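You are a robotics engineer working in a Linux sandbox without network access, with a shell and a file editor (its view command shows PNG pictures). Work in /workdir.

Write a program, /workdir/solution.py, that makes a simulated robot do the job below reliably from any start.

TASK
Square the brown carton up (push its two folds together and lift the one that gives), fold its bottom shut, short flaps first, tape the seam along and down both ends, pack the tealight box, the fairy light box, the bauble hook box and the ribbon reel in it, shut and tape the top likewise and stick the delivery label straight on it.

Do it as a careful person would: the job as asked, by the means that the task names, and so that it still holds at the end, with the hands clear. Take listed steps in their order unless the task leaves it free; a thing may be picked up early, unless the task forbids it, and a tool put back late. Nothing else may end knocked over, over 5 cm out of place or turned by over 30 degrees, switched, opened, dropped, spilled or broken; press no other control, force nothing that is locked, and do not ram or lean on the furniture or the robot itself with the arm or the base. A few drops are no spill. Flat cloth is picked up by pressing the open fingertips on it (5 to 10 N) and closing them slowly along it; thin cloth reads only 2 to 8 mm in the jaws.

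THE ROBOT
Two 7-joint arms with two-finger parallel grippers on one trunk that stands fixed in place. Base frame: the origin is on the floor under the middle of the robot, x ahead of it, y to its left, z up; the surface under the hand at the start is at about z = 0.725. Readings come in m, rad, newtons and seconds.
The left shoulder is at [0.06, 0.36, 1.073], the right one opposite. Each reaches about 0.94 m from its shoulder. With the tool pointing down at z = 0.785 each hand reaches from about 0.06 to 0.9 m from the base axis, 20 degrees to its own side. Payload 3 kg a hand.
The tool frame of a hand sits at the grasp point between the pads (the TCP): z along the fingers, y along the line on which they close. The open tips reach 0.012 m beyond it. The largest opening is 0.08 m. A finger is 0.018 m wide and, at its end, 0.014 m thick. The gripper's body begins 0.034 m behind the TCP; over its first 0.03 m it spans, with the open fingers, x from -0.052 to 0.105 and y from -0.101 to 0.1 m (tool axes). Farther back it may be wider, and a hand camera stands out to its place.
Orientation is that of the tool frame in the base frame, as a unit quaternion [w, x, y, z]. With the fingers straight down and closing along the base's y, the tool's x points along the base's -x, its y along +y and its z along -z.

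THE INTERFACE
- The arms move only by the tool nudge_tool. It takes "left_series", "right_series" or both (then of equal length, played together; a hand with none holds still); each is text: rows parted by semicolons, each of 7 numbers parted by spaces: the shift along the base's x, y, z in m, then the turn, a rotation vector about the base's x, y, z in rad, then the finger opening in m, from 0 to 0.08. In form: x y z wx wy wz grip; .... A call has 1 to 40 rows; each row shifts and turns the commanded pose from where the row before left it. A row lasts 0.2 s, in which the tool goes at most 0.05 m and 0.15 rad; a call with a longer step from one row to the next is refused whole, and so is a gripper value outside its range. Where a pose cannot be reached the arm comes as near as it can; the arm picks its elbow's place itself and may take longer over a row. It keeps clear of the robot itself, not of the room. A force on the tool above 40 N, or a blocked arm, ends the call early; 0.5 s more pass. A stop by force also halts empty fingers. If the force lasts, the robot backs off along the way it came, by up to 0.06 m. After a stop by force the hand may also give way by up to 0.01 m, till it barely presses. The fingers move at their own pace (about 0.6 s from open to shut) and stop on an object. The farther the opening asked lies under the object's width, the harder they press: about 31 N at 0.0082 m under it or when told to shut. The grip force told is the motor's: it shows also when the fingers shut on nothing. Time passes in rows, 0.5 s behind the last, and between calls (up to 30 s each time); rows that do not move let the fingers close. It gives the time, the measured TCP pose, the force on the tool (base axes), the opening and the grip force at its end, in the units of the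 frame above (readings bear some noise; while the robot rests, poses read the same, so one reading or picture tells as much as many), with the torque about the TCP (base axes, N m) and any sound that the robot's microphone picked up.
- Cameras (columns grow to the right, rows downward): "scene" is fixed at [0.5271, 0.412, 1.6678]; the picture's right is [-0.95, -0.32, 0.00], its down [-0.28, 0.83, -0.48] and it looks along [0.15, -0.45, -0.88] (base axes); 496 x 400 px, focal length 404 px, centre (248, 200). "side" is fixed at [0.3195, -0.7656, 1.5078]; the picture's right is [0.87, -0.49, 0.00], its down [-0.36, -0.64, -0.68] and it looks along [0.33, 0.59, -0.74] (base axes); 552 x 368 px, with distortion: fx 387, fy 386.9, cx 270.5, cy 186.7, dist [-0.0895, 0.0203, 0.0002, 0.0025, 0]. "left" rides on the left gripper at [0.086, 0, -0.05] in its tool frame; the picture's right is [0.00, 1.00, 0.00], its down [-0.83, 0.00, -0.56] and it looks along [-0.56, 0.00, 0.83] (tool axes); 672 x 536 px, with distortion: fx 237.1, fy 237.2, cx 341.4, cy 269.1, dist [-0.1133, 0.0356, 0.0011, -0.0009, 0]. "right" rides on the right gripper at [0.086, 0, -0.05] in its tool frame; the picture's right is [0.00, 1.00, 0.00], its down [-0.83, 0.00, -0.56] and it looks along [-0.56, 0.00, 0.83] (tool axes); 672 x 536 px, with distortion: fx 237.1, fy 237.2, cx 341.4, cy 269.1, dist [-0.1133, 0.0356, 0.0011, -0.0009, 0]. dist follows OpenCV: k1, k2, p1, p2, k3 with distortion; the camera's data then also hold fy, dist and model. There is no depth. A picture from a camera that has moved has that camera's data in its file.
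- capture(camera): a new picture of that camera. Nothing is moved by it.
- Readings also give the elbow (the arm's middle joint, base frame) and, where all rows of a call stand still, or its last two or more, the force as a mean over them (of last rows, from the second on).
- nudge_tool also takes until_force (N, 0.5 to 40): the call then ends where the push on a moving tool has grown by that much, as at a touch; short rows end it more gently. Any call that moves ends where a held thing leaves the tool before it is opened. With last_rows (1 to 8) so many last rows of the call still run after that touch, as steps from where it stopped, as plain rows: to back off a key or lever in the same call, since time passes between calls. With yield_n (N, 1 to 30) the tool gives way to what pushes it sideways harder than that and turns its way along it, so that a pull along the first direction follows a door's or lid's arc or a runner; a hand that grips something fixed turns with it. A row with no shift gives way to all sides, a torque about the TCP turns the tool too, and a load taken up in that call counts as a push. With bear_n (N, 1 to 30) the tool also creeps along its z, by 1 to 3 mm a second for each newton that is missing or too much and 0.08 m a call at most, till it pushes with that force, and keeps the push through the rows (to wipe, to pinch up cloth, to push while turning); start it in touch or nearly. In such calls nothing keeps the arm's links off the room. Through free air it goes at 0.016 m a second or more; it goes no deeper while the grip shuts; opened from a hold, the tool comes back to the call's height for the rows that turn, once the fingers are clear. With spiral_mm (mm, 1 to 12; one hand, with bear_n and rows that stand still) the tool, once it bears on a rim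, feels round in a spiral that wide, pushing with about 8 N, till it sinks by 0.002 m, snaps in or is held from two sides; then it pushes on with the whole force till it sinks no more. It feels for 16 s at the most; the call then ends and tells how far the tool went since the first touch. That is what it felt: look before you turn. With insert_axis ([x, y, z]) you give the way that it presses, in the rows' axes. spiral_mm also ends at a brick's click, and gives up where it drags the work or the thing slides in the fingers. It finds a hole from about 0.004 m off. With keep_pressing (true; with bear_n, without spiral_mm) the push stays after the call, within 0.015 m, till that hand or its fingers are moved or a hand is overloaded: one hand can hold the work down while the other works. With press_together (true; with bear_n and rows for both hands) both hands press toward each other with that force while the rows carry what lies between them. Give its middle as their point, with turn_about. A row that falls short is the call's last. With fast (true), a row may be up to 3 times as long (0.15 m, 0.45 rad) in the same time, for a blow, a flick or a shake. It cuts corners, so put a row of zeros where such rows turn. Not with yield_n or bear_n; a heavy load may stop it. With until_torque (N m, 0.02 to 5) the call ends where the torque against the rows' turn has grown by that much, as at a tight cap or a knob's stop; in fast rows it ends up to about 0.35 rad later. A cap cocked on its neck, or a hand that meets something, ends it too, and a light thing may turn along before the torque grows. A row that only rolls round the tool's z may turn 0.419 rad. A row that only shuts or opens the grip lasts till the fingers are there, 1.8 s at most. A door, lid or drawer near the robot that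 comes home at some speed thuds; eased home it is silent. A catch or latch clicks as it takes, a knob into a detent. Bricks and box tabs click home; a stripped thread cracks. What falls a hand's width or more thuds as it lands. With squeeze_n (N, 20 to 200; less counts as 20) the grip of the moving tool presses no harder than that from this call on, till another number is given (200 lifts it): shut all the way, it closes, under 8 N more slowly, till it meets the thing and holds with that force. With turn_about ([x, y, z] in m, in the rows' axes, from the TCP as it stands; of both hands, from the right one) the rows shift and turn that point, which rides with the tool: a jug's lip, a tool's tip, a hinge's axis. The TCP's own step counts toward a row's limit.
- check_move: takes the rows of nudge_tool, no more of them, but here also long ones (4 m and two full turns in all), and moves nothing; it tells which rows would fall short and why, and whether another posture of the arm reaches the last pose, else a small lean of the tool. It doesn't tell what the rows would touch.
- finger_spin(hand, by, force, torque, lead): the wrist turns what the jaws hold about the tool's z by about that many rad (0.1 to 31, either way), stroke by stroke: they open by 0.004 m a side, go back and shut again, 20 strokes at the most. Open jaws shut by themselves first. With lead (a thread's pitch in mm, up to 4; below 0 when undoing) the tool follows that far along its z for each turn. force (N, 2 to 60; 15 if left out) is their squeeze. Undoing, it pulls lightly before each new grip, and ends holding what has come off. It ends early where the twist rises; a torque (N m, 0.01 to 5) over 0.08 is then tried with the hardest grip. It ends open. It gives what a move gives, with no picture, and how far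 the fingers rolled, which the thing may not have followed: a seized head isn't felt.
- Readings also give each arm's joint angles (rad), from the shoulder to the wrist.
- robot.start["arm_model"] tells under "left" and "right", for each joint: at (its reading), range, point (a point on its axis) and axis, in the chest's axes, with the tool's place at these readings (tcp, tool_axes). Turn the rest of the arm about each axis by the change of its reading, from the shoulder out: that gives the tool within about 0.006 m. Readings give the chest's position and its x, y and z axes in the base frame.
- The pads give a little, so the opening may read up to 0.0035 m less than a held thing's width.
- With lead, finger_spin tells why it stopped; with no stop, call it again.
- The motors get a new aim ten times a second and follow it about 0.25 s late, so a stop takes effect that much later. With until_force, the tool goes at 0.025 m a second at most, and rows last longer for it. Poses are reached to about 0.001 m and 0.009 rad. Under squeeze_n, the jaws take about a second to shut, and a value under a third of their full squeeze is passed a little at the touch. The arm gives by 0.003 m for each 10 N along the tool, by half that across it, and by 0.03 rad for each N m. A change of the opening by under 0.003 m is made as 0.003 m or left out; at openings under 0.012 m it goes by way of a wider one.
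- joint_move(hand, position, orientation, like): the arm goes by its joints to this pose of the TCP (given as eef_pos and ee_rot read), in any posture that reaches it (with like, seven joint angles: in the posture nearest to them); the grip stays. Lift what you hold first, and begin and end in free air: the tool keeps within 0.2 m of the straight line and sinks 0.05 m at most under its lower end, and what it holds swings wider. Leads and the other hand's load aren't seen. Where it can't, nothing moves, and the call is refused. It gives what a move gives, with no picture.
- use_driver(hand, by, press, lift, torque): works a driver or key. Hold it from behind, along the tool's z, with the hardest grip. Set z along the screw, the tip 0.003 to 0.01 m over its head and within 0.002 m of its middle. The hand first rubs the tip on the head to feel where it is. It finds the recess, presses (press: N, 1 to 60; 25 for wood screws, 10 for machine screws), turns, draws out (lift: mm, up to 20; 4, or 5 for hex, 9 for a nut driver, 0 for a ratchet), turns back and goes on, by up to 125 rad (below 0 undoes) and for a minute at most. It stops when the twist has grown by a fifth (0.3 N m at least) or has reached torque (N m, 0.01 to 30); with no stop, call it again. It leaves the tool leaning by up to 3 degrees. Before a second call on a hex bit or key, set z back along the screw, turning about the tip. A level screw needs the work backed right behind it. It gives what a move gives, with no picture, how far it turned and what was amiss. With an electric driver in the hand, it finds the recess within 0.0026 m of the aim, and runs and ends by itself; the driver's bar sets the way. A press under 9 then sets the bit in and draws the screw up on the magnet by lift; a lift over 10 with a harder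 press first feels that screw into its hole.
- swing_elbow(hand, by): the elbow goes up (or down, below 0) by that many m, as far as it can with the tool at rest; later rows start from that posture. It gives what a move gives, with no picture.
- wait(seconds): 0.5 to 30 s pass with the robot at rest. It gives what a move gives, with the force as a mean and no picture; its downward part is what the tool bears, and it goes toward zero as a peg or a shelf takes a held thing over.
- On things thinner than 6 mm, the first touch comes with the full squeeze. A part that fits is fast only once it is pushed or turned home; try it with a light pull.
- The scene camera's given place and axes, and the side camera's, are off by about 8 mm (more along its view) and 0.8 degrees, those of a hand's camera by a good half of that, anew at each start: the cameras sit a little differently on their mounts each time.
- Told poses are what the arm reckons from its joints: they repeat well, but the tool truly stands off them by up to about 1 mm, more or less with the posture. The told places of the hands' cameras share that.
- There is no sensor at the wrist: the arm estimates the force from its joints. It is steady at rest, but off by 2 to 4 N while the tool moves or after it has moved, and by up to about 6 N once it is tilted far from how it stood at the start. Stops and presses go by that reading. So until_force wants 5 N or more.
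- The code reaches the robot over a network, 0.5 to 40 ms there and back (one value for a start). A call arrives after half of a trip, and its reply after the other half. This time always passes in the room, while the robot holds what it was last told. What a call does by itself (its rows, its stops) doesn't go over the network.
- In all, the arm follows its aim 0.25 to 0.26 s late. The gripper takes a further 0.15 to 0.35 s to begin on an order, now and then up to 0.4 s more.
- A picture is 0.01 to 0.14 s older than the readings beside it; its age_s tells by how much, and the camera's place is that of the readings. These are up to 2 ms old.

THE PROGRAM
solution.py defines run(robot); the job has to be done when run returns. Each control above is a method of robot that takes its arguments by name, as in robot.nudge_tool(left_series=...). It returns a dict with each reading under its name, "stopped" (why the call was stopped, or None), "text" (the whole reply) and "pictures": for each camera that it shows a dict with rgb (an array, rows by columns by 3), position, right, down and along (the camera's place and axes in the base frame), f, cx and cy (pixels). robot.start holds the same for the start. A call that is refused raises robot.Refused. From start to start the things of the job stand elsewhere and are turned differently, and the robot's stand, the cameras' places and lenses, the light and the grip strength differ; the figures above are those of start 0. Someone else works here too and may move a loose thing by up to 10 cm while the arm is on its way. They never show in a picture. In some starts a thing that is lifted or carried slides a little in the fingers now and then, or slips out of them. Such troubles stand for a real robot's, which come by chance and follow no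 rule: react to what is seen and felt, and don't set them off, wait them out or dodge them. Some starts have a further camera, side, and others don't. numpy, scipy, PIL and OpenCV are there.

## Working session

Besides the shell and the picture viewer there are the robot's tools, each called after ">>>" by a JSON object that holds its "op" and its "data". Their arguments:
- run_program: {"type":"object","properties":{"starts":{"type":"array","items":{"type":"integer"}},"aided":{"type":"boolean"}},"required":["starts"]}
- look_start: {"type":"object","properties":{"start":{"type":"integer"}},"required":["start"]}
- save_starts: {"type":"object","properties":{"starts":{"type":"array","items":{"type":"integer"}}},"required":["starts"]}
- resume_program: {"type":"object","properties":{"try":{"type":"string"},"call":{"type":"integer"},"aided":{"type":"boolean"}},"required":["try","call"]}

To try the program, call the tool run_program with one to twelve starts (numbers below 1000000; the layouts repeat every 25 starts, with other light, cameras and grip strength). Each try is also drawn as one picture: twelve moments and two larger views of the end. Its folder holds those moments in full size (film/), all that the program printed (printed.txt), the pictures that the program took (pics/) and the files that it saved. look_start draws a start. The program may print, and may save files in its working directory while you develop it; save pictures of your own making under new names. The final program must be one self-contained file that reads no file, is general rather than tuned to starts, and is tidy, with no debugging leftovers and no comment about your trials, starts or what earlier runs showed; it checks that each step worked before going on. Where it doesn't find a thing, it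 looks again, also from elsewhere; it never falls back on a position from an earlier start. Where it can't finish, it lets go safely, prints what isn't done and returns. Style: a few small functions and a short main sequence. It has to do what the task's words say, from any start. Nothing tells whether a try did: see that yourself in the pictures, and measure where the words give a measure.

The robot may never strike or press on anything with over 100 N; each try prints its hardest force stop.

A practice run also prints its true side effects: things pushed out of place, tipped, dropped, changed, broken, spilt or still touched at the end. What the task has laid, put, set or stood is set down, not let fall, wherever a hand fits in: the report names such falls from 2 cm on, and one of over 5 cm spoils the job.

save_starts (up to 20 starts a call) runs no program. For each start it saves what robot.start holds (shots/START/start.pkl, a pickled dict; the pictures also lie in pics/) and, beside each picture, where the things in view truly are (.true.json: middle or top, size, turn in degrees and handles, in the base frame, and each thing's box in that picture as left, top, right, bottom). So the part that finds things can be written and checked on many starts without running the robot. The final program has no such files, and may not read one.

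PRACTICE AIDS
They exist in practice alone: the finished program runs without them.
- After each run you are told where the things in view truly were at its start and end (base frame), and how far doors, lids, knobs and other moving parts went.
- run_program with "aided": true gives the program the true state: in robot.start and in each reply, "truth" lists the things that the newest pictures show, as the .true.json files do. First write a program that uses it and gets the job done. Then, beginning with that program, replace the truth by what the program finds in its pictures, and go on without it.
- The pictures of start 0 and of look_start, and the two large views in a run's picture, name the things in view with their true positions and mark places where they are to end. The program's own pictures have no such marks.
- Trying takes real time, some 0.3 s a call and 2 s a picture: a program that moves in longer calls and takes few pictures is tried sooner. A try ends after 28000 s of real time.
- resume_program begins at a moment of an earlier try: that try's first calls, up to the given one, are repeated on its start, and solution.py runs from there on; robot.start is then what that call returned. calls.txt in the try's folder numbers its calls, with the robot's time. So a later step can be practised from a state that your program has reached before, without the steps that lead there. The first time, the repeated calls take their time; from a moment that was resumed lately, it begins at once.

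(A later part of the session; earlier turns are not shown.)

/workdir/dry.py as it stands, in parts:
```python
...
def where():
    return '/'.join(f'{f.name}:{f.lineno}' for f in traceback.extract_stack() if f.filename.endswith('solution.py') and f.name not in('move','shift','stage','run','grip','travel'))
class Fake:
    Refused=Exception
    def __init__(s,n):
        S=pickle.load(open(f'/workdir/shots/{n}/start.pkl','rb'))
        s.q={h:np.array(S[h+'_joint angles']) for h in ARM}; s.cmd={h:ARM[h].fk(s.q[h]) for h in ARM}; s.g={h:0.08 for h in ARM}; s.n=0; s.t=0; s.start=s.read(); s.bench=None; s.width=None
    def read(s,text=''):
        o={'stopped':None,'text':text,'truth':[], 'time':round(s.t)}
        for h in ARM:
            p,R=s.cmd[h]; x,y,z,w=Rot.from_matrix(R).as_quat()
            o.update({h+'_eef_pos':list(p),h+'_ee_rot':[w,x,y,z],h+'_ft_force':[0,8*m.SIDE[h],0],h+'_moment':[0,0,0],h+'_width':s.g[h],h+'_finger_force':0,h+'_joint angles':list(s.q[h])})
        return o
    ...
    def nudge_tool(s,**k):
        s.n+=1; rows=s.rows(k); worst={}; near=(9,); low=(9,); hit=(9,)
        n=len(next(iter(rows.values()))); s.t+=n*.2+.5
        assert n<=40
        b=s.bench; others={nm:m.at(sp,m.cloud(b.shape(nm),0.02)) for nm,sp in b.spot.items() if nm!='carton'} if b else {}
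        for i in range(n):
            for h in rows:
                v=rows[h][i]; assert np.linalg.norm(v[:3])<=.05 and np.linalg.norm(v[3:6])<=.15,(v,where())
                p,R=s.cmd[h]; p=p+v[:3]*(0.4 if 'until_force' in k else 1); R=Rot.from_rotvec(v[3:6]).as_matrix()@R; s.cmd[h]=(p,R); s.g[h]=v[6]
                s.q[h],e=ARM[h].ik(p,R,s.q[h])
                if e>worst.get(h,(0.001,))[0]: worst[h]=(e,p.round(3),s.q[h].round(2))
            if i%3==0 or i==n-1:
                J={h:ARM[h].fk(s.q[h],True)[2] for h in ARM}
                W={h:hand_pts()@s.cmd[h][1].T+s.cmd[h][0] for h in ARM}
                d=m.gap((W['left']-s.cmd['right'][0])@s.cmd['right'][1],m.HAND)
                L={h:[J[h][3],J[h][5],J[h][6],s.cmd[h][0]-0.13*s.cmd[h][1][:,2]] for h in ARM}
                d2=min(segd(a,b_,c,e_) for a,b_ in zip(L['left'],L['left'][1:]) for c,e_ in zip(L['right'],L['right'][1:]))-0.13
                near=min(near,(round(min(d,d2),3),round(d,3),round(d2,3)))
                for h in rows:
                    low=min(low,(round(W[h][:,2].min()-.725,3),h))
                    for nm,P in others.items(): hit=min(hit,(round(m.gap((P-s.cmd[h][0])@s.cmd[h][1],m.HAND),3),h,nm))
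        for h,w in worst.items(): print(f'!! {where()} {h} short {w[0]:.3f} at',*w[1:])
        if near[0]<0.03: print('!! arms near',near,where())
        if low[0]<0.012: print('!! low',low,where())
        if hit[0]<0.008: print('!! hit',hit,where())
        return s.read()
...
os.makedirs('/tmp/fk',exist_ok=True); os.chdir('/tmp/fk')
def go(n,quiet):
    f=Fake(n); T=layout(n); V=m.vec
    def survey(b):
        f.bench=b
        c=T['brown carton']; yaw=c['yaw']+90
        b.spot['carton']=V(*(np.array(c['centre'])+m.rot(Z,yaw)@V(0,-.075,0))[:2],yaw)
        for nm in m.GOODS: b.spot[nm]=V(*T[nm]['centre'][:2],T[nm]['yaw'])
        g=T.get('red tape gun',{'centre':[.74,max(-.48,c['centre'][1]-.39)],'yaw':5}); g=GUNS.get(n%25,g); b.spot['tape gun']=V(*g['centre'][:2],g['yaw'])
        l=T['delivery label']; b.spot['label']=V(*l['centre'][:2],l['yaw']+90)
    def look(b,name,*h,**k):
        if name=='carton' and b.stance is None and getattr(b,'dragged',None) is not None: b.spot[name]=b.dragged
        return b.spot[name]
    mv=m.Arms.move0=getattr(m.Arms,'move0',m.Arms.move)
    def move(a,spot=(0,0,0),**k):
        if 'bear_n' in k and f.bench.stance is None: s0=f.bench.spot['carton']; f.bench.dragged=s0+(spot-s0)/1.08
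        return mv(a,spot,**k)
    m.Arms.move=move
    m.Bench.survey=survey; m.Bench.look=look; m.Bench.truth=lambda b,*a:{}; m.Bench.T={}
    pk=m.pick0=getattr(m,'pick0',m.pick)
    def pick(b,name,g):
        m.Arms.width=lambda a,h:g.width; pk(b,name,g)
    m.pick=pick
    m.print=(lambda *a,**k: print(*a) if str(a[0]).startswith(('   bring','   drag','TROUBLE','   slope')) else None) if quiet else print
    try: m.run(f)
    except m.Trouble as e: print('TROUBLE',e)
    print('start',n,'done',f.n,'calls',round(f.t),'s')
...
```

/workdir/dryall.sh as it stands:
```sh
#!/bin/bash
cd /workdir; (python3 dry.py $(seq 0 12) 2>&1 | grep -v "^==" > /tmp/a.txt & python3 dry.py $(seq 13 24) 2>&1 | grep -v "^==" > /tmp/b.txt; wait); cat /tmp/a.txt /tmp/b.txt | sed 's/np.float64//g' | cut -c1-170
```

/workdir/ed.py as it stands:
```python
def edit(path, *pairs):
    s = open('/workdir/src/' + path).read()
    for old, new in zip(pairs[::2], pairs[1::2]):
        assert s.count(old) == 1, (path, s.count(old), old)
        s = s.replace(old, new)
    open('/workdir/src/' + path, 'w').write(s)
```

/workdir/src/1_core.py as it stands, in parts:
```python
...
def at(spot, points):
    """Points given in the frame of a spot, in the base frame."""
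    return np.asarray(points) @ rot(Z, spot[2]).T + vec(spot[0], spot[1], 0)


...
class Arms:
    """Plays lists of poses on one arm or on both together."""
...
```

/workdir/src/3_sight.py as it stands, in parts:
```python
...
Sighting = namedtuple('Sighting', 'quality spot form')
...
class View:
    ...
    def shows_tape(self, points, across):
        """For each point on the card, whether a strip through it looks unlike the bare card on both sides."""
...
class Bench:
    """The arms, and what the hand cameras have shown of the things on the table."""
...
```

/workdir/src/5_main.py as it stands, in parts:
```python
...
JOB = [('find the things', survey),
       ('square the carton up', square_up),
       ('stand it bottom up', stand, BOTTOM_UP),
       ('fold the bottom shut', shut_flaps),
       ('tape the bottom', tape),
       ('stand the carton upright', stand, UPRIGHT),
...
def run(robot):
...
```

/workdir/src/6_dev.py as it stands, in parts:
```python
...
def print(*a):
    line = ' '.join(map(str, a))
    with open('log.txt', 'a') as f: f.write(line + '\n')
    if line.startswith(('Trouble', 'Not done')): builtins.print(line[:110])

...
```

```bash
    bench.arms.travel(spot, top + 0.12, left=tip((-0.2, 0, top + 0.05), aim(0)), right=tip((0.17, 0, top + 0.05), aim(180, 12, 180)))
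    near, far = [bench.view(hand) for hand in SIDE]
    inspect_carton(bench)
    stretches = [([*sides, near, far], (-0.1, 0, top), (0.1, 0, top)),
                 ([near], (-end, 0, top - 0.012), (-end, 0, top - 0.034)), ([far], (end, 0, top - 0.012), (end, 0, top - 0.034))]
    shares = [np.any([view.shows_tape(at(spot, np.linspace(first, last, 20)), rot(Z, spot[2]) @ Y) for view in views], axis=0).mean()
              for views, first, last in stretches]
    print('   taped', np.round(shares, 2), [int(v.shows_tape(at(spot, np.linspace((x, 0, top - 0.0105), (x, 0, top - 0.0795), 70)), rot(Z, spot[2]) @ Y).sum()) + 10 for v, x in ((near, -end), (far, end))]) #D
    return min(shares) > 0.85


def tape(bench):
    if not is_taped(bench):
        shut_flaps(bench)
        take_gun(bench)
        run_tape(bench)
        put_gun_back(bench)
        require(is_taped(bench), 'the tape does not cover the seam and both ends')
    tidy_gun(bench)


# ---------------------------------------------------------------- goods

# Where each good goes: how far from its middle it is held and with what lean it is picked up;
# then the fingertips in the carton, the lean about the jaws' line and the lean along the carton.
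Slot = namedtuple('Slot', 'offset pick_lean point lean tilt')
SLOTS = {'tealight box': Slot(0.03, 8, (0.024, -0.026, TABLE + 0.055), 22, 16),
         'fairy light box': Slot(0.025, 3, (-0.027, -0.024, TABLE + 0.056), 22, -16),
         'bauble hook box': Slot(0.008, 3, (0.002, 0.025, TABLE + 0.062), 3, 0),
         'ribbon reel': Slot(0, 20, (0.002, -0.037, TABLE + 0.066), 20, 0)}
Grasp = namedtuple('Grasp', 'hand pose width')


def grasp_on(name, hand, turn, lean, tilt=0, skew=0, offset=0, depth=0.011):
    """A pinch on the top of a good, in its own frame; a positive lean raises the hand camera."""
    length, width, height = GOODS[name]
    width = length if turn % 180 == 90 else width
    R = rot(Z, turn + skew) @ rot(X, tilt) @ aim(0, lean)
    point = rot(Z, turn) @ vec(-offset, 0, TABLE + height - depth)
    return Grasp(hand, tip(point, R, min(0.08, width + 0.026 + abs(skew) / 2000)), width)


def turns_for(name, quarters):
    length, width, _ = GOODS[name]
    return range(0, 360, 20 if length == width else 90 if quarters and length < 0.07 else 180)


def packing_grasps(name):
    return [grasp_on(name, 'left', turn, SLOTS[name].pick_lean, offset=SLOTS[name].offset) for turn in turns_for(name, False)]


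def carrying_grasps(name):
    """All kinds of grasp, the plainest first."""
    length, width, height = GOODS[name]
    slants = [(0, 0)] if length == width else [(0, 0), (0, 15), (0, -15), (12, 0), (-12, 0), *itertools.product((12, -12), (15, -15))]
    return [grasp_on(name, hand, turn, lean, tilt, skew, depth=min(height / 2, height - 0.016))
            for hand in SIDE for tilt, skew in slants for lean in (0, -12, -22, -28, 15, 25, 35, 45, 55)
            for turn in turns_for(name, True) if skew == 0 or turn % 180 == 0]


def feasible(grasps, spot, others):
    """Those of the grasps on a good at the spot that are within reach and have room, with that room."""
    for grasp in grasps:
        hand, pose = grasp.hand, placed(spot, grasp.pose)
        twist = swing_and_twist(hand, pose.R)[3] * SIDE[hand]
        if np.linalg.norm(wrist(hand, pose)[1]) < 0.8 and -215 < twist < 95:
            room = min(hand_gap(hand, shifted(pose, lift * Z), others) for lift in (0, 0.04, 0.08))
            if room > 0.002:
                yield grasp, min(room, 0.012)


def backdrop(name, spot):
    """Points on whatever may stand behind the goods."""
    back = max(0.9, at(spot, np.concatenate(good_shape(name)[0]))[:, 0].max()) + 0.02
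    return cloud([slab(vec(back, spot[1] - 0.2, TABLE), 0.4 * Y, vec(0.1, 0, 0.25), 0.001 * X)], 0.02)


def packing_scene(bench, name):
    """Points on what will stand round the good when its turn comes."""
    others = bench.points('carton', name, *list(GOODS)[:list(GOODS).index(name)])
    return np.concatenate([others, at(WORK, cloud(carton_shape(UPRIGHT, SPLAYED)))])


def choose_grasp(bench, name, grasps):
    """The roomiest of the grasps that the arm reaches, if any."""
    spot = bench.spot[name]
    options = feasible(grasps, spot, np.concatenate([bench.points(name), backdrop(name, spot)]))
    for grasp, _ in sorted(options, key=lambda option: -option[1])[:40]:
        if bench.arms.reaches(grasp.hand, bench.arms.route(grasp.hand, placed(spot, grasp.pose), 0.98)):
            return grasp
    return None


def pick(bench, name, grasp):
    arms, hand = bench.arms, grasp.hand
    spot = approach(bench, name, 0.98, **{hand: shifted(grasp.pose, 0.1 * Z)})
    arms.move(spot, **{hand: [shifted(grasp.pose, 0.03 * Z), grasp.pose]}, step=0.025)
    require(bench.stays(name, hand), f'the {name} has been moved')
    arms.hold(hand, name, grasp.pose, 25)
    arms.shift(hand, 0.05 * Z, step=0.025)
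    print('   picked', name, arms.width(hand), grasp.width) #D
    require(-0.006 < arms.width(hand) - grasp.width < 0.012, f'the {name} is not in the hand')


def set_down(bench, hand, spot):
    arms, (name, grasp) = bench.arms, bench.arms.held[hand]
    arms.travel(spot, max(TABLE + 0.12, arms.goal[hand].p[2]), **{hand: shifted(grasp, 0.012 * Z)})
    arms.shift(hand, -0.02 * Z, until_force=6, step=0.004)
    arms.let_go(hand, grasp.grip)
    arms.shift(hand, 0.12 * Z)
    bench.spot[name] = spot


def free_spot(bench, name, grasp, limit):
    """A spot left of the limit that the carrying hand reaches and from which the good can be packed, if any."""
    others, later, here = bench.points(name), packing_scene(bench, name), bench.spot[name]
    outline = np.concatenate(good_shape(name)[0])
    box = [(outline.min(axis=0), outline.max(axis=0) + Z)]
    spots = [vec(x, y, here[2] + turn) for x in np.arange(0.6, 0.81, 0.02) for turn in range(-100, 101, 20)
             for y in np.arange(0.08, 0.35 if grasp.hand == 'left' else 0.19, 0.02)]
    spots = [spot for spot in spots if (at(spot, outline).min(axis=0) > (0.57, limit, 0)).all()]
    for spot in sorted(spots, key=lambda spot: 0.3 * apart(spot, here) - min(spot[1], 0.25) + max(spot[0], 0.72)):
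        if gap(seen_from(spot, others), box) > 0.02 and all(any(room > 0.005 for _, room in feasible(grasps, spot, scene))
                                                            for grasps, scene in (([grasp], others), (packing_grasps(name), later))):
            stops = ((here, 0.22), (here, 0.1), (spot, 0.1), (spot, 0), (spot, 0.32))
            if bench.arms.reaches(grasp.hand, [shifted(placed(place, grasp.pose), lift * Z) for place, lift in stops]):
                return spot
    return None


def move_aside(bench, name, limit):
    """Carry a good to a better spot; returns whether there is a way to."""
    park(bench, *SIDE)
    grasp = choose_grasp(bench, name, carrying_grasps(name))
    goal = grasp and free_spot(bench, name, grasp, limit)
    print('   bring', name, grasp and (grasp.hand, swing_and_twist(grasp.hand, placed(bench.spot[name], grasp.pose).R).round()), goal) #D
    if goal is None:
        return False
    pick(bench, name, grasp)
    set_down(bench, grasp.hand, goal)
    bench.look(name, grasp.hand)
    park(bench, grasp.hand)
    return True


def fetch_goods(bench):
    """While the carton lies flat, fetch the goods that the packing hand could not take later."""
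    for name in [name for name in GOODS if name in bench.spot]:
        spot = bench.spot[name]
        if not any(feasible(packing_grasps(name), spot, np.concatenate([packing_scene(bench, name), backdrop(name, spot)]))):
            move_aside(bench, name, bench.spot['carton'][1] + FOLD + 0.05)


def over_slot(name, lift):
    slot = SLOTS[name]
    return tip(slot.point + lift * Z, rot(Y, -slot.tilt) @ aim(90, slot.lean, 90), 0.08)


def put_in(bench, name):
    arms = bench.arms
    park(bench, 'right')
    grasp = choose_grasp(bench, name, packing_grasps(name))
    if not grasp and move_aside(bench, name, 0.05):
        grasp = choose_grasp(bench, name, packing_grasps(name))
    require(grasp, f'the {name} cannot be gripped')
    pick(bench, name, grasp)
    spot = approach(bench, 'carton', 0.98, left=over_slot(name, 0.17))
    arms.move(spot, left=[over_slot(name, 0.025)], step=0.03)
    arms.move(spot, left=[over_slot(name, 0)], step=0.005, until_force=9)
    print('   in', arms.force('left'), arms.goal['left'].p[2] - over_slot(name, 0).p[2], arms.width('left')) #D
    arms.let_go('left', grasp.width + 0.014)
    del bench.spot[name]
    arms.shift('left', 0.035 * Z, step=0.015)
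    arms.move(spot, left=[over_slot(name, 0.17)._replace(grip=None)])


def is_packed(bench, name):
    """Whether the good is seen in the carton, on its floor or on other goods."""
    x, y, _ = approach(bench, 'carton', 0.98, left=over_slot(name, 0.17))
    views, inside = [bench.view('left')], (x - 0.1, x + 0.1, y - 0.07, y + 0.07)
    return max(bench.sight(name, views, None, bench.form, inside, raised).quality for raised in (0.007, 0.043)) > 1.15


def pack(bench, name):
    if name in bench.spot:
        put_in(bench, name)
    require(is_packed(bench, name), f'the {name} is not seen in the carton')
    bench.stowed.add(name)


# ---------------------------------------------------------------- label

LABEL_PLACE = vec(-0.02, 0.03, 0)        # on the top's left half, its long side along the seam


def flat_hand(point, slope, grip=None):
    """Fingers one above the other, pointing along x and down by the slope."""
    return tip(point, aim(90, 90 - slope, 180), grip)


def peel_label(bench):
    """Pinch the end that juts out from the feeder and lift the label off."""
    arms = bench.arms
    end = vec(-LABEL[0] / 2, 0, FEEDER)
    spot = approach(bench, 'label', right=flat_hand(end + (-0.04, 0, 0.11), 55, 0.03))
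    for slope in range(33, 58, 5):
        way = [flat_hand(end + offset, slope) for offset in ((-0.022, 0, 0), (0.012, 0, 0), (0.019, 0, 0.007), (-0.002, 0, 0.08))]
        if arms.reaches('right', [placed(spot, pose) for pose in way]):
            break
    print('   slope', slope, spot) #D
    arms.move(spot, right=way[:1])
    arms.move(spot, right=way[1:3], step=0.008)
    arms.hold('right', 'label', way[2], 200)
    arms.move(spot, right=way[3:], step=0.005)
    arms.move(spot, right=[flat_hand(end + (-0.03, 0, 0.16), 45)], step=0.02)
    left_behind = bench.sight('label', [bench.view('right')], spot, bench.form)
    if left_behind.quality > CLEAR and apart(left_behind.spot, spot) < 0.01:
        arms.let_go('right', 0.03)
        raise Trouble('the label has stayed on the feeder')
    del bench.spot['label']


def lay_label(bench):
    """Lay the label down from its far end; the left hand pins that while the right lets go."""
    arms = bench.arms
    top, strip = rim(bench) + CARD / 2, LABEL[0] / 3
    far = LABEL_PLACE + vec(LABEL[0] / 2, 0, top)

    def lay(share):
        slopes = vec(52 * (1 - share) ** 2, 46 * (1 - share), 35 + 15 * share)
        back = vec(strip, strip, 0.02) @ np.c_[-cos(slopes), 0 * slopes, sin(slopes)]
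        return flat_hand(far + back, slopes[2])

    pin = tip(far + (-0.012, 0.022, 0.002), aim(90, 70, 90), 0)
    spot = approach(bench, 'carton', left=shifted(pin, vec(0, 0.12, 0.05)))
    arms.travel(spot, top + 0.15, right=flat_hand((0.1, -0.2, top + 0.14), 50))
    arms.move(spot, right=[shifted(lay(0), 0.06 * Z)])
    arms.move(spot, right=[lay(0)], step=0.02)
    bench.stowed.add('label')
    del arms.held['right']
    arms.move(spot, right=[lay(share) for share in np.linspace(0.125, 1, 8)], step=0.004)
    arms.move(spot, left=[shifted(pin, 0.025 * Z)], step=0.03)
    arms.move(spot, left=[pin], step=0.004)
    print('   pinned', arms.force('left')) #D
    arms.let_go('right', 0.008)
    arms.move(spot, right=[shifted(lay(1), vec(-0.03, 0, 0.018)), shifted(lay(1), vec(-0.07, 0, 0.065))], step=0.005)
    arms.move(spot, left=[shifted(pin, 0.03 * Z), shifted(pin, vec(0, 0.15, 0.08))])
    park(bench, *SIDE)


def label_on_top(bench):
    """The spot at which the label is seen on the carton's top."""
    spot = inspect_carton(bench)
    views, top = [bench.view(hand) for hand in SIDE], (spot[0] - 0.11, spot[0] + 0.11, spot[1] - 0.08, spot[1] + 0.08)
    seen = bench.sight('label', views, vec(*at(spot, LABEL_PLACE)[:2], spot[2]), bench.form, top, rim(bench) + CARD / 2 - FEEDER)
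    require(seen.quality > 0.85, 'the label is not seen on the carton')
    return seen.spot


def rub_label(bench, spot):
    arms, top = bench.arms, rim(bench) + CARD / 2
    dabs = [tip((x, 0, top), aim(0), 0.035) for x in np.linspace(LABEL[0] / 3, -LABEL[0] / 3, 3)]
    park(bench, 'left')
    arms.travel(spot, top + 0.1, right=shifted(dabs[0], 0.03 * Z))
    for dab in dabs:
        arms.move(spot, right=[shifted(dab, z * Z) for z in (0.03, 0.008)], step=0.02)
        arms.move(spot, right=[shifted(dab, -0.004 * Z)] * 2, step=0.004)
        print('   dab', arms.force('right')) #D
        arms.shift('right', 0.034 * Z)


def stick_label(bench):
    if 'label' not in bench.stowed:
        if 'right' not in bench.arms.held:
            peel_label(bench)
        lay_label(bench)
    rub_label(bench, label_on_top(bench))
    skew = wrap(label_on_top(bench)[2] - bench.spot['carton'][2], 90)
    print('   label skew', skew) #D
    require(abs(skew) < 10, 'the label is not straight')
    park(bench, *SIDE)


EOF
cat > src/5_main.py <<'EOF'
# ---------------------------------------------------------------- the job

TRIES = 5
JOB = [('find the things', survey),
       ('square the carton up', square_up),
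       ('stand it bottom up', stand, BOTTOM_UP),
       ('fold the bottom shut', shut_flaps),
       ('tape the bottom', tape),
       ('stand the carton upright', stand, UPRIGHT),
       ('open the top', open_flaps),
       *[(f'pack the {name}', pack, name) for name in GOODS],
       ('fold the top shut', shut_flaps),
       ('tape the top', tape),
       ('stick the label on', stick_label)]


def back_off(arms, hand):
    """Take the hand off whatever it touches and raise it."""
    pose = arms.goal[hand]
    if hand not in arms.held:
        arms.let_go(hand, max(pose.grip, 0.01))
        arms.shift(hand, -0.04 * pose.R[:, 2], step=0.02)
    arms.shift(hand, max(0, 1.06 - arms.goal[hand].p[2]) * Z, step=0.03)


def withdraw(bench):
    """Back the hands off, put down a good or the gun that they still hold, and park them."""
    arms = bench.arms
    arms.wait(1)
    arms.settle(*SIDE)
    arms.held = {hand: held for hand, held in arms.held.items() if held[0] == 'label' or arms.width(hand) > 0.012}
    for hand in SIDE:
        if arms.goal[hand].p[2] < 1.06:
            with suppress(Trouble):
                back_off(arms, hand)
    for hand, (name, _) in list(arms.held.items()):
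        park(bench, *SIDE.keys() - {hand})
        if name in GOODS:
            set_down(bench, hand, bench.spot[name])
        elif name == 'tape gun':
            put_gun_back(bench)
    park(bench, *SIDE)


def attempt(bench, step, *arguments):
    """Do a step, starting it afresh from a new survey after any trouble. Returns whether it got done."""
    for count in range(TRIES):
        try:
            if count:
                withdraw(bench)
                survey(bench)
            for hand in SIDE:
                if bench.arms.tangled(hand):
                    park(bench, hand)
            step(bench, *arguments)
            return True
        except (Trouble, bench.robot.Refused) as trouble:
            print(f'Trouble: {trouble}')
            print('  ', [f'{t.name}:{t.lineno}' for t in __import__('traceback').extract_tb(trouble.__traceback__)], bench.arms.readings['time']) #D
    return False


def run(robot):
    bench = Bench(robot)
    for index, (title, step, *arguments) in enumerate(JOB):
        if not attempt(bench, step, *arguments):
            with suppress(Trouble, robot.Refused):
                withdraw(bench)
            print('Not done:', '; '.join(title for title, *_ in JOB[index:]))
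            return
        print('Done:', title)


EOF
python3 - <<'EOF'
import sys; sys.path.insert(0,'/workdir')
from ed import edit
edit('6_dev.py', "for h, (n, g) in b.held.items()}", "for h, (n, g) in b.arms.held.items()}",
"first = st.pop('index');", "bench.arms.held = {h: (n, Pose(*g)) for h, (n, g) in st.pop('held').items()}; first = st.pop('index');")
EOF
./mk.sh dev
```

```text
051_start2 4 seam [0.54 0.51 0.44 0.36 0.27 0.23 0.2  0.19 0.2   nan  nan]
051_start2 4 seam [ nan  nan  nan  nan 0.48 0.49 0.51 0.5  0.5  0.28 0.13]
053_start2 4 seam [ 0.01  0.02  0.01  0.02 -0.    0.01  0.03  0.04   nan   nan   nan]
053_start2 4 seam [ nan  nan  nan  nan 0.   0.01 0.01 0.03 0.04 0.03 0.06]
054_start2 4 seam [0.53 0.51 0.43 0.36 0.31 0.25 0.26 0.23  nan  nan  nan]
054_start2 4 seam [ nan  nan  nan  nan  nan 0.46 0.43 0.36 0.26 0.1  0.18]
1565 solution.py
```

```bash
cd /workdir; python3 - <<'EOF'
s=open('dry.py').read()
a=s.index("    def look(b,name,*h,**k):"); b=s.index("    try: m.run(f)")
s=s[:a]+'''    def look(b,name,*h,**k): return b.spot[name]
    m.survey=survey; m.JOB[0]=('survey',survey); m.Bench.look=look; m.Bench.stays=lambda *a:True; m.Bench.view=lambda *a:FV()
    m.Bench.sight=lambda b,name,views,spot,form,area=None,raised=0: m.Sighting(2 if area else 0,spot,form)
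    m.TRIES=1
    m.Arms.width=lambda a,h: 0.022 if a.held.get(h,('',))[0]=='tape gun' else W[0]
    pk=m.pick0=getattr(m,'pick0',m.pick)
    def pick(b,name,g):
        W[0]=g.width; pk(b,name,g)
    m.pick=pick
    m.print=(lambda *a,**k: print(*a) if str(a[0]).startswith(('   bring','Trouble','Not','   slope')) else None)
'''+s[b:]
s=s.replace("def go(n,quiet):","W=[0]\nclass FV:\n    def shows_tape(s,p,a): return np.ones(len(p),bool)\ndef go(n,quiet):")
s=s.replace("b.spot['tape gun']=V(*g['centre'][:2],g['yaw'])","b.spot['tape gun']=V(*g['centre'][:2],g['yaw']); b.spot['tape gun'][:2]=m.at(b.spot['tape gun'],V(.0344,.0084,0))[:2]")
s=s.replace("Refused=Exception","class Refused(Exception): pass")
s=s.replace("for nm,sp in b.spot.items() if nm!='carton'}","for nm,sp in b.spot.items() if nm!='carton' and nm not in [x for x,_ in b.arms.held.values()]}")
s=s.replace("'grip','travel')","'grip','travel','attempt')")
open('dry.py','w').write(s)
EOF
time python3 dry.py 0 3 2>&1 | sed 's/np.float64//g' | cut -c1-200
```

```text
   bring bauble hook box ('left', array([  -4.,  -37.,    0., -165.])) [  0.76   0.28 -79.  ]
!! hit ((-0.004), 'right', 'label') stand:945/roll_over:937/f:1532
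!! arms near ((0.026), (0.026), (0.027)) shut_flaps:1067/fold_long_flaps:1048/f:1532
!! arms near ((0.029), (0.029), (0.03)) shut_flaps:1067/fold_long_flaps:1049/f:1532
!! arms near ((0.022), (0.022), (0.026)) shut_flaps:1067/fold_long_flaps:1053/f:1532
!! arms near ((0.022), (0.022), (0.027)) shut_flaps:1067/fold_long_flaps:1055/f:1532
!! hit ((-0.002), 'right', 'tape gun') tape:1181/take_gun:1085/f:1532
!! hit ((-0.007), 'right', 'tape gun') tape:1181/take_gun:1086/f:1532
!! hit ((-0.007), 'right', 'tape gun') tape:1181/take_gun:1090/hold:186/f:1532
!! arms near ((0.029), (0.029), (0.084)) tape:1182/run_tape:1147/f:1532
!! hit ((-0.007), 'right', 'tape gun') tape:1183/put_gun_back:1104/let_go:191/f:1532
!! hit ((0.004), 'right', 'tape gun') stand:945/roll_over:937/f:1532
!! arms near ((0.026), (0.026), (0.027)) shut_flaps:1067/fold_long_flaps:1048/f:1532
!! arms near ((0.029), (0.029), (0.03)) shut_flaps:1067/fold_long_flaps:1049/f:1532
!! arms near ((0.022), (0.022), (0.026)) shut_flaps:1067/fold_long_flaps:1053/f:1532
!! arms near ((0.022), (0.022), (0.027)) shut_flaps:1067/fold_long_flaps:1055/f:1532
!! hit ((-0.002), 'right', 'tape gun') tape:1181/take_gun:1085/f:1532
!! hit ((-0.007), 'right', 'tape gun') tape:1181/take_gun:1086/f:1532
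!! hit ((-0.007), 'right', 'tape gun') tape:1181/take_gun:1090/hold:186/f:1532
!! arms near ((0.029), (0.029), (0.084)) tape:1182/run_tape:1147/f:1532
!! hit ((-0.007), 'right', 'tape gun') tape:1183/put_gun_back:1104/let_go:191/f:1532
   slope 33 [ 0.723 -0.574  4.   ]
!! arms near ((0.008), (0.008), (0.068)) stick_label:1442/lay_label:1408/f:1532
!! arms near ((0.01), (0.01), (0.069)) stick_label:1442/lay_label:1409/f:1532
!! arms near ((0.022), (0.022), (0.072)) stick_label:1442/lay_label:1411/let_go:191/f:1532
!! arms near ((0.025), (0.025), (0.075)) stick_label:1442/lay_label:1412/f:1532
start 0 done 253 calls 732 s
   bring fairy light box ('left', array([  0.,  -0.,   0., -94.])) [  0.64   0.22 -94.  ]
   bring bauble hook box ('left', array([ -2., -12.,   0., -10.])) [   0.64    0.34 -100.  ]
!! hit ((-0.005), 'right', 'tape gun') square_up:903/open_up:884/follow_folds:853/f:1532
!! hit ((-0.003), 'right', 'tape gun') square_up:903/open_up:887/f:1532
!! arms near ((0.026), (0.026), (0.027)) shut_flaps:1067/fold_long_flaps:1048/f:1532
!! arms near ((0.029), (0.029), (0.03)) shut_flaps:1067/fold_long_flaps:1049/f:1532
!! arms near ((0.022), (0.022), (0.026)) shut_flaps:1067/fold_long_flaps:1053/f:1532
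!! arms near ((0.022), (0.022), (0.027)) shut_flaps:1067/fold_long_flaps:1055/f:1532
!! hit ((-0.002), 'right', 'tape gun') tape:1181/take_gun:1085/f:1532
!! hit ((-0.007), 'right', 'tape gun') tape:1181/take_gun:1086/f:1532
!! hit ((-0.007), 'right', 'tape gun') tape:1181/take_gun:1090/hold:186/f:1532
!! arms near ((0.029), (0.029), (0.083)) tape:1182/run_tape:1147/f:1532
!! hit ((-0.007), 'right', 'tape gun') tape:1183/put_gun_back:1104/let_go:191/f:1532
!! hit ((-0.004), 'right', 'tape gun') stand:945/roll_over:937/f:1532
!! arms near ((0.029), (0.113), (0.029)) open_flaps:1019/spread_short_flaps:1012/sweep:987/approach:776/f:1532
!! arms near ((0.026), (0.026), (0.027)) shut_flaps:1067/fold_long_flaps:1048/f:1532
!! arms near ((0.029), (0.029), (0.03)) shut_flaps:1067/fold_long_flaps:1049/f:1532
!! arms near ((0.022), (0.022), (0.026)) shut_flaps:1067/fold_long_flaps:1053/f:1532
!! arms near ((0.022), (0.022), (0.027)) shut_flaps:1067/fold_long_flaps:1055/f:1532
!! hit ((-0.002), 'right', 'tape gun') tape:1181/take_gun:1085/f:1532
!! hit ((-0.007), 'right', 'tape gun') tape:1181/take_gun:1086/f:1532
!! hit ((-0.007), 'right', 'tape gun') tape:1181/take_gun:1090/hold:186/f:1532
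!! arms near ((0.029), (0.029), (0.084)) tape:1182/run_tape:1147/f:1532
!! hit ((-0.007), 'right', 'tape gun') tape:1183/put_gun_back:1104/let_go:191/f:1532
   slope 43 [ 0.801 -0.545  0.   ]
!! arms near ((0.008), (0.008), (0.068)) stick_label:1442/lay_label:1408/f:1532
!! arms near ((0.01), (0.01), (0.068)) stick_label:1442/lay_label:1409/f:1532
!! arms near ((0.022), (0.022), (0.072)) stick_label:1442/lay_label:1411/let_go:191/f:1532
!! arms near ((0.025), (0.025), (0.075)) stick_label:1442/lay_label:1412/f:1532
start 3 done 263 calls 749 s
real	0m21.726s
user	0m21.363s
sys	0m0.454s
```

>>> {"op": "run_program", "data": {"starts": [101,109,111,114]}}

```text
start 101: the program ran to its end; ended at 460 s after 242 calls; force stops 1, the hardest at 40 N; side effects: none; picture: runs/055_start101/film.png
truly, at the start (base frame, m): brown carton middle [0.718, -0.006, 0.727], turned -88.0 degrees; tealight box middle [0.834, 0.184, 0.743], turned -91.0 degrees; brown carton inside top [0.673, -0.008, 0.803], turned -88.0 degrees; fairy light box middle [0.683, 0.291, 0.745], turned -162.0 degrees; bauble hook box middle [0.808, 0.359, 0.737], turned 52.0 degrees; ribbon reel middle [0.701, 0.181, 0.74], turned 64.0 degrees; delivery label middle [0.742, -0.628, 0.8], turned -107.0 degrees; brown carton back bottom flap middle [0.633, -0.159, 0.736], turned to 0.0 degrees (shut 90.0, open 0.0); brown carton back wall middle [0.722, -0.156, 0.736], turned to 178.0 degrees (shut 90.0, open 0.0); red tape gun middle [0.758, -0.41, 0.754], turned 9.0 degrees; brown carton back top flap middle [0.811, -0.154, 0.736], turned to 0.0 degrees (shut 90.0, open 0.0); brown carton front bottom flap middle [0.629, -0.009, 0.727], turned to 0.0 degrees (shut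 90.0, open 0.0); brown carton left bottom flap middle [0.632, 0.026, 0.733], turned to 0.0 degrees (shut 90.0, open 0.0); brown carton left wall middle [0.717, 0.029, 0.733], turned to 2.0 degrees (shut 90.0, open 0.0); brown carton front top flap middle [0.806, -0.004, 0.727], turned to 0.0 degrees (shut 90.0, open 0.0); brown carton left top flap middle [0.802, 0.031, 0.733], turned to 0.0 degrees (shut 90.0, open 0.0)
truly, at the end (base frame, m): brown carton middle [0.655, -0.061, 0.851], turned 173.0 degrees; tealight box middle [0.78, 0.24, 0.743], turned -81.0 degrees; brown carton inside top [0.646, -0.137, 0.896], turned 173.0 degrees; fairy light box middle [0.683, 0.291, 0.745], turned -162.0 degrees; bauble hook box middle [0.808, 0.359, 0.737], turned 52.0 degrees; ribbon reel middle [0.701, 0.181, 0.74], turned 64.0 degrees; delivery label middle [0.742, -0.628, 0.8], turned -107.0 degrees; brown carton back bottom flap middle [0.634, -0.185, 0.928], turned to 48.1 degrees (shut 90.0, open 0.0); red tape gun middle [0.758, -0.41, 0.754], turned 10.0 degrees; label feeder middle [0.767, -0.636, 0.762], turned -107.0 degrees; brown carton back wall middle [0.631, -0.213, 0.851], turned to 92.1 degrees (shut 90.0, open 0.0); brown carton left bottom flap middle [0.716, -0.145, 0.899], turned to 88.5 degrees (shut 90.0, open 0.0); brown carton right bottom flap middle [0.57, -0.129, 0.899], turned to 88.5 degrees (shut 90.0, open 0.0); brown carton back top flap middle [0.631, -0.212, 0.763], turned to 1.5 degrees (shut 90.0, open 0.0); brown carton left wall middle [0.754, -0.151, 0.851], turned to 87.9 degrees (shut 90.0, open 0.0); brown carton front bottom flap middle [0.652, -0.09, 0.927], turned to 49.1 degrees (shut 90.0, open 0.0)
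truly, parts that move: brown carton back bottom flap turns from 90 (shut) to 0 (open) degrees: 0 at the start, -99.1 to 89.7 on the way, 48.1 at the end; brown carton back wall turns from 90 (shut) to 0 (open) degrees: 178 at the start, 45 to 178 on the way, 92.1 at the end; brown carton back top flap turns from 90 (shut) to 0 (open) degrees: 0 at the start, -0.2 to 2.5 on the way, 1.5 at the end; brown carton front bottom flap turns from 90 (shut) to 0 (open) degrees: 0 at the start, -99.1 to 90 on the way, 49.1 at the end; brown carton left bottom flap turns from 90 (shut) to 0 (open) degrees: 0 at the start, 0 to 104.1 on the way, 88.5 at the end; brown carton left wall turns from 90 (shut) to 0 (open) degrees: 2 at the start, 2 to 135 on the way, 87.9 at the end; brown carton front top flap turns from 90 (shut) to 0 (open) degrees: 0 at the start, 0 to 5.6 on the way, 1.8 at the end; brown carton left top flap turns from 90 (shut) to 0 (open) degrees: 0 at the start, 0 to 0 on the way, 0 at the end
Trouble: stopped in row 6 (right hand): the force on the tool passed its limit at 40 N (the readings are from 
Trouble: the tape gun has been moved
Trouble: the tape gun has been moved
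Trouble: the tape gun has been moved
Trouble: the tape gun has been moved
Trouble: the tape gun has been moved
Not done tape the bottom

start 109: the program ran to its end; ended at 420 s after 218 calls; force stops 0; side effects: none; picture: runs/055_start109/film.png
truly, at the start (base frame, m): brown carton middle [0.701, -0.12, 0.727], turned -90.0 degrees; tealight box middle [0.596, 0.233, 0.743], turned -2.0 degrees; brown carton inside top [0.656, -0.12, 0.803], turned -90.0 degrees; fairy light box middle [0.793, 0.208, 0.745], turned -32.0 degrees; bauble hook box middle [0.687, 0.152, 0.737], turned -144.0 degrees; ribbon reel middle [0.883, -0.035, 0.74], turned -20.0 degrees; delivery label middle [0.801, -0.645, 0.8], turned -90.0 degrees; brown carton back bottom flap middle [0.612, -0.27, 0.736], turned to 0.0 degrees (shut 90.0, open 0.0); brown carton left bottom flap middle [0.616, -0.085, 0.733], turned to 0.0 degrees (shut 90.0, open 0.0); brown carton back wall middle [0.701, -0.27, 0.736], turned to 178.0 degrees (shut 90.0, open 0.0); brown carton front bottom flap middle [0.612, -0.12, 0.727], turned to 0.0 degrees (shut 90.0, open 0.0); brown carton left wall middle [0.701, -0.085, 0.733], turned to 2.0 degrees (shut 90.0, open 0.0); brown carton left top flap middle [0.786, -0.085, 0.733], turned to 0.0 degrees (shut 90.0, open 0.0); red tape gun middle [0.725, -0.483, 0.754], turned 5.0 degrees; brown carton back top flap middle [0.79, -0.27, 0.736], turned to 0.0 degrees (shut 90.0, open 0.0)
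truly, at the end (base frame, m): brown carton middle [0.653, -0.061, 0.851], turned 174.0 degrees; tealight box middle [0.596, 0.233, 0.743], turned -2.0 degrees; brown carton inside top [0.645, -0.137, 0.896], turned 174.0 degrees; fairy light box middle [0.793, 0.208, 0.745], turned -32.0 degrees; bauble hook box middle [0.687, 0.152, 0.737], turned -144.0 degrees; ribbon reel middle [0.6, 0.14, 0.74], turned -21.0 degrees; delivery label middle [0.801, -0.645, 0.8], turned -90.0 degrees; red tape gun middle [0.724, -0.483, 0.754], turned 5.0 degrees; brown carton back bottom flap middle [0.636, -0.185, 0.927], turned to 48.6 degrees (shut 90.0, open 0.0); brown carton back wall middle [0.633, -0.213, 0.851], turned to 91.3 degrees (shut 90.0, open 0.0); label feeder middle [0.827, -0.645, 0.762], turned -90.0 degrees; brown carton left bottom flap middle [0.717, -0.144, 0.9], turned to 87.9 degrees (shut 90.0, open 0.0); wooden gift tray middle [0.706, 0.64, 0.74], turned -90.0 degrees; brown carton right bottom flap middle [0.57, -0.13, 0.9], turned to 87.9 degrees (shut 90.0, open 0.0); brown carton back top flap middle [0.633, -0.212, 0.763], turned to 1.5 degrees (shut 90.0, open 0.0); brown carton left wall middle [0.754, -0.149, 0.851], turned to 88.7 degrees (shut 90.0, open 0.0)
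truly, parts that move: brown carton back bottom flap turns from 90 (shut) to 0 (open) degrees: 0 at the start, -98.4 to 90 on the way, 48.6 at the end; brown carton left bottom flap turns from 90 (shut) to 0 (open) degrees: 0 at the start, 0 to 103.8 on the way, 87.9 at the end; brown carton back wall turns from 90 (shut) to 0 (open) degrees: 178 at the start, 45 to 178 on the way, 91.3 at the end; brown carton front bottom flap turns from 90 (shut) to 0 (open) degrees: 0 at the start, -99.3 to 89.9 on the way, 48.6 at the end; brown carton left wall turns from 90 (shut) to 0 (open) degrees: 2 at the start, 2 to 135 on the way, 88.7 at the end; brown carton left top flap turns from 90 (shut) to 0 (open) degrees: 0 at the start, 0 to 0 on the way, 0 at the end; brown carton back top flap turns from 90 (shut) to 0 (open) degrees: 0 at the start, -0.1 to 3 on the way, 1.5 at the end; brown carton front top flap turns from 90 (shut) to 0 (open) degrees: 0 at the start, 0 to 5.8 on the way, 1.5 at the end
Trouble: the tape gun has been moved
Trouble: the tape gun has been moved
Trouble: the tape gun has been moved
Trouble: the tape gun has been moved
Trouble: the tape gun has been moved
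Not done tape the bottom

start 111: the program ran to its end; ended at 879 s after 453 calls; force stops 0; side effects: none; picture: runs/055_start111/film.png
truly, at the start (base frame, m): brown carton middle [0.701, -0.07, 0.727], turned -90.0 degrees; tealight box middle [0.601, 0.147, 0.743], turned -17.0 degrees; brown carton inside top [0.656, -0.07, 0.803], turned -90.0 degrees; fairy light box middle [0.682, 0.303, 0.745], turned -131.0 degrees; bauble hook box middle [0.743, 0.112, 0.737], turned 51.0 degrees; ribbon reel middle [0.895, 0.112, 0.74], turned 29.0 degrees; delivery label middle [0.801, -0.595, 0.8], turned -90.0 degrees; brown carton back bottom flap middle [0.612, -0.22, 0.736], turned to 0.0 degrees (shut 90.0, open 0.0); brown carton left bottom flap middle [0.616, -0.035, 0.733], turned to 0.0 degrees (shut 90.0, open 0.0); brown carton left wall middle [0.701, -0.035, 0.733], turned to 2.0 degrees (shut 90.0, open 0.0); brown carton front bottom flap middle [0.612, -0.07, 0.727], turned to 0.0 degrees (shut 90.0, open 0.0); brown carton back wall middle [0.701, -0.22, 0.736], turned to 178.0 degrees (shut 90.0, open 0.0); brown carton left top flap middle [0.786, -0.035, 0.733], turned to 0.0 degrees (shut 90.0, open 0.0); red tape gun middle [0.725, -0.433, 0.754], turned 5.0 degrees; brown carton front top flap middle [0.79, -0.07, 0.727], turned to 0.0 degrees (shut 90.0, open 0.0); brown carton back top flap middle [0.79, -0.22, 0.736], turned to 0.0 degrees (shut 90.0, open 0.0)
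truly, at the end (base frame, m): brown carton middle [0.647, -0.055, 0.777], turned -10.0 degrees; tealight box middle [0.664, -0.136, 0.749], turned 75.0 degrees; brown carton inside top [0.635, -0.131, 0.733], turned -10.0 degrees; fairy light box middle [0.603, -0.131, 0.752], turned 86.0 degrees; bauble hook box middle [0.645, -0.095, 0.781], turned 82.0 degrees; ribbon reel middle [0.633, -0.165, 0.784], turned 109.0 degrees; delivery label middle [0.801, -0.595, 0.8], turned -90.0 degrees; red tape gun middle [0.728, -0.433, 0.754], turned 5.0 degrees; label feeder middle [0.827, -0.595, 0.762], turned -90.0 degrees; brown carton back top flap middle [0.63, -0.179, 0.854], turned to 47.7 degrees (shut 90.0, open 0.0); brown carton back wall middle [0.625, -0.207, 0.777], turned to 91.6 degrees (shut 90.0, open 0.0); brown carton right top flap middle [0.709, -0.144, 0.825], turned to 88.0 degrees (shut 90.0, open 0.0); wooden gift tray middle [0.706, 0.69, 0.74], turned -90.0 degrees
truly, parts that move: brown carton back bottom flap turns from 90 (shut) to 0 (open) degrees: 0 at the start, -98.8 to 90.3 on the way, 90 at the end; brown carton left bottom flap turns from 90 (shut) to 0 (open) degrees: 0 at the start, 0 to 103.7 on the way, 89.7 at the end; brown carton left wall turns from 90 (shut) to 0 (open) degrees: 2 at the start, 2 to 135 on the way, 88.4 at the end; brown carton front bottom flap turns from 90 (shut) to 0 (open) degrees: 0 at the start, -99.6 to 90.3 on the way, 90 at the end; brown carton back wall turns from 90 (shut) to 0 (open) degrees: 178 at the start, 45 to 178 on the way, 91.6 at the end; brown carton left top flap turns from 90 (shut) to 0 (open) degrees: 0 at the start, -84.7 to 101.9 on the way, 88.1 at the end; brown carton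 front top flap turns from 90 (shut) to 0 (open) degrees: 0 at the start, -99.7 to 90 on the way, 48.6 at the end; brown carton back top flap turns from 90 (shut) to 0 (open) degrees: 0 at the start, -99.8 to 89.6 on the way, 47.7 at the end
Trouble: the tape gun has been moved
Trouble: the tape gun has been moved
Trouble: the tape gun has been moved
Trouble: the tape gun has been moved
Trouble: the tape gun has been moved
Trouble: the tape gun has been moved
Trouble: the tape gun has been moved
Not done tape the top

start 114: the program ran to its end; ended at 493 s after 259 calls; force stops 0; side effects: none; picture: runs/055_start114/film.png
truly, at the start (base frame, m): brown carton middle [0.68, -0.015, 0.727], turned -92.0 degrees; tealight box middle [0.601, 0.18, 0.743], turned 62.0 degrees; brown carton inside top [0.636, -0.013, 0.803], turned -92.0 degrees; fairy light box middle [0.87, 0.187, 0.745], turned 168.0 degrees; bauble hook box middle [0.864, 0.006, 0.737], turned 7.0 degrees; ribbon reel middle [0.748, 0.189, 0.74], turned 165.0 degrees; delivery label middle [0.909, -0.592, 0.8], turned -87.0 degrees; brown carton right bottom flap middle [0.589, -0.197, 0.729], turned to -0.0 degrees (shut 90.0, open 0.0); brown carton back bottom flap middle [0.586, -0.161, 0.736], turned to 0.0 degrees (shut 90.0, open 0.0); brown carton right wall middle [0.674, -0.2, 0.729], turned to 2.0 degrees (shut 90.0, open 0.0); brown carton back wall middle [0.675, -0.165, 0.736], turned to 178.0 degrees (shut 90.0, open 0.0); brown carton right top flap middle [0.759, -0.203, 0.729], turned to -0.0 degrees (shut 90.0, open 0.0); brown carton back top flap middle [0.764, -0.168, 0.736], turned to 0.0 degrees (shut 90.0, open 0.0); brown carton front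 bottom flap middle [0.591, -0.012, 0.727], turned to 0.0 degrees (shut 90.0, open 0.0); brown carton left bottom flap middle [0.596, 0.023, 0.733], turned to 0.0 degrees (shut 90.0, open 0.0); brown carton left wall middle [0.681, 0.02, 0.733], turned to 2.0 degrees (shut 90.0, open 0.0)
truly, at the end (base frame, m): brown carton middle [0.656, -0.064, 0.851], turned 173.0 degrees; tealight box middle [0.601, 0.18, 0.743], turned 62.0 degrees; fairy light box middle [0.72, 0.28, 0.745], turned 168.0 degrees; bauble hook box middle [0.622, 0.32, 0.737], turned 7.0 degrees; ribbon reel middle [0.748, 0.189, 0.74], turned 165.0 degrees; delivery label middle [0.909, -0.592, 0.8], turned -87.0 degrees; brown carton back bottom flap middle [0.636, -0.188, 0.928], turned to 46.7 degrees (shut 90.0, open 0.0); brown carton back wall middle [0.632, -0.216, 0.851], turned to 91.5 degrees (shut 90.0, open 0.0); red tape gun middle [0.822, -0.441, 0.754], turned 2.0 degrees; brown carton left bottom flap middle [0.717, -0.148, 0.9], turned to 88.1 degrees (shut 90.0, open 0.0); brown carton right bottom flap middle [0.571, -0.131, 0.9], turned to 88.0 degrees (shut 90.0, open 0.0); brown carton back top flap middle [0.632, -0.215, 0.763], turned to 1.5 degrees (shut 90.0, open 0.0); brown carton left wall middle [0.755, -0.154, 0.851], turned to 88.5 degrees (shut 90.0, open 0.0); brown carton front bottom flap middle [0.652, -0.092, 0.927], turned to 48.8 degrees (shut 90.0, open 0.0); label feeder middle [0.935, -0.591, 0.762], turned -87.0 degrees; wooden gift tray middle [0.706, 0.69, 0.74], turned -90.0 degrees
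truly, parts that move: brown carton right bottom flap turns from 90 (shut) to 0 (open) degrees: -0 at the start, -0 to 101.6 on the way, 88 at the end; brown carton back bottom flap turns from 90 (shut) to 0 (open) degrees: 0 at the start, -98.9 to 88.4 on the way, 46.7 at the end; brown carton right wall turns from 90 (shut) to 0 (open) degrees: 2 at the start, 2 to 135 on the way, 88.5 at the end; brown carton back wall turns from 90 (shut) to 0 (open) degrees: 178 at the start, 45 to 178 on the way, 91.5 at the end; brown carton right top flap turns from 90 (shut) to 0 (open) degrees: -0 at the start, -0 to 0.1 on the way, 0.1 at the end; brown carton back top flap turns from 90 (shut) to 0 (open) degrees: 0 at the start, 0 to 4.3 on the way, 1.5 at the end; brown carton front bottom flap turns from 90 (shut) to 0 (open) degrees: 0 at the start, -99.4 to 90 on the way, 48.8 at the end; brown carton left bottom flap turns from 90 (shut) to 0 (open) degrees: 0 at the start, 0 to 104.3 on the way, 88.1 at the end
Trouble: the fairy light box has been moved
Trouble: the tape gun has been moved
Trouble: the tape gun has been moved
Trouble: the tape gun has been moved
Trouble: the tape gun has been moved
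Trouble: the tape gun has been moved
Not done tape the bottom
```

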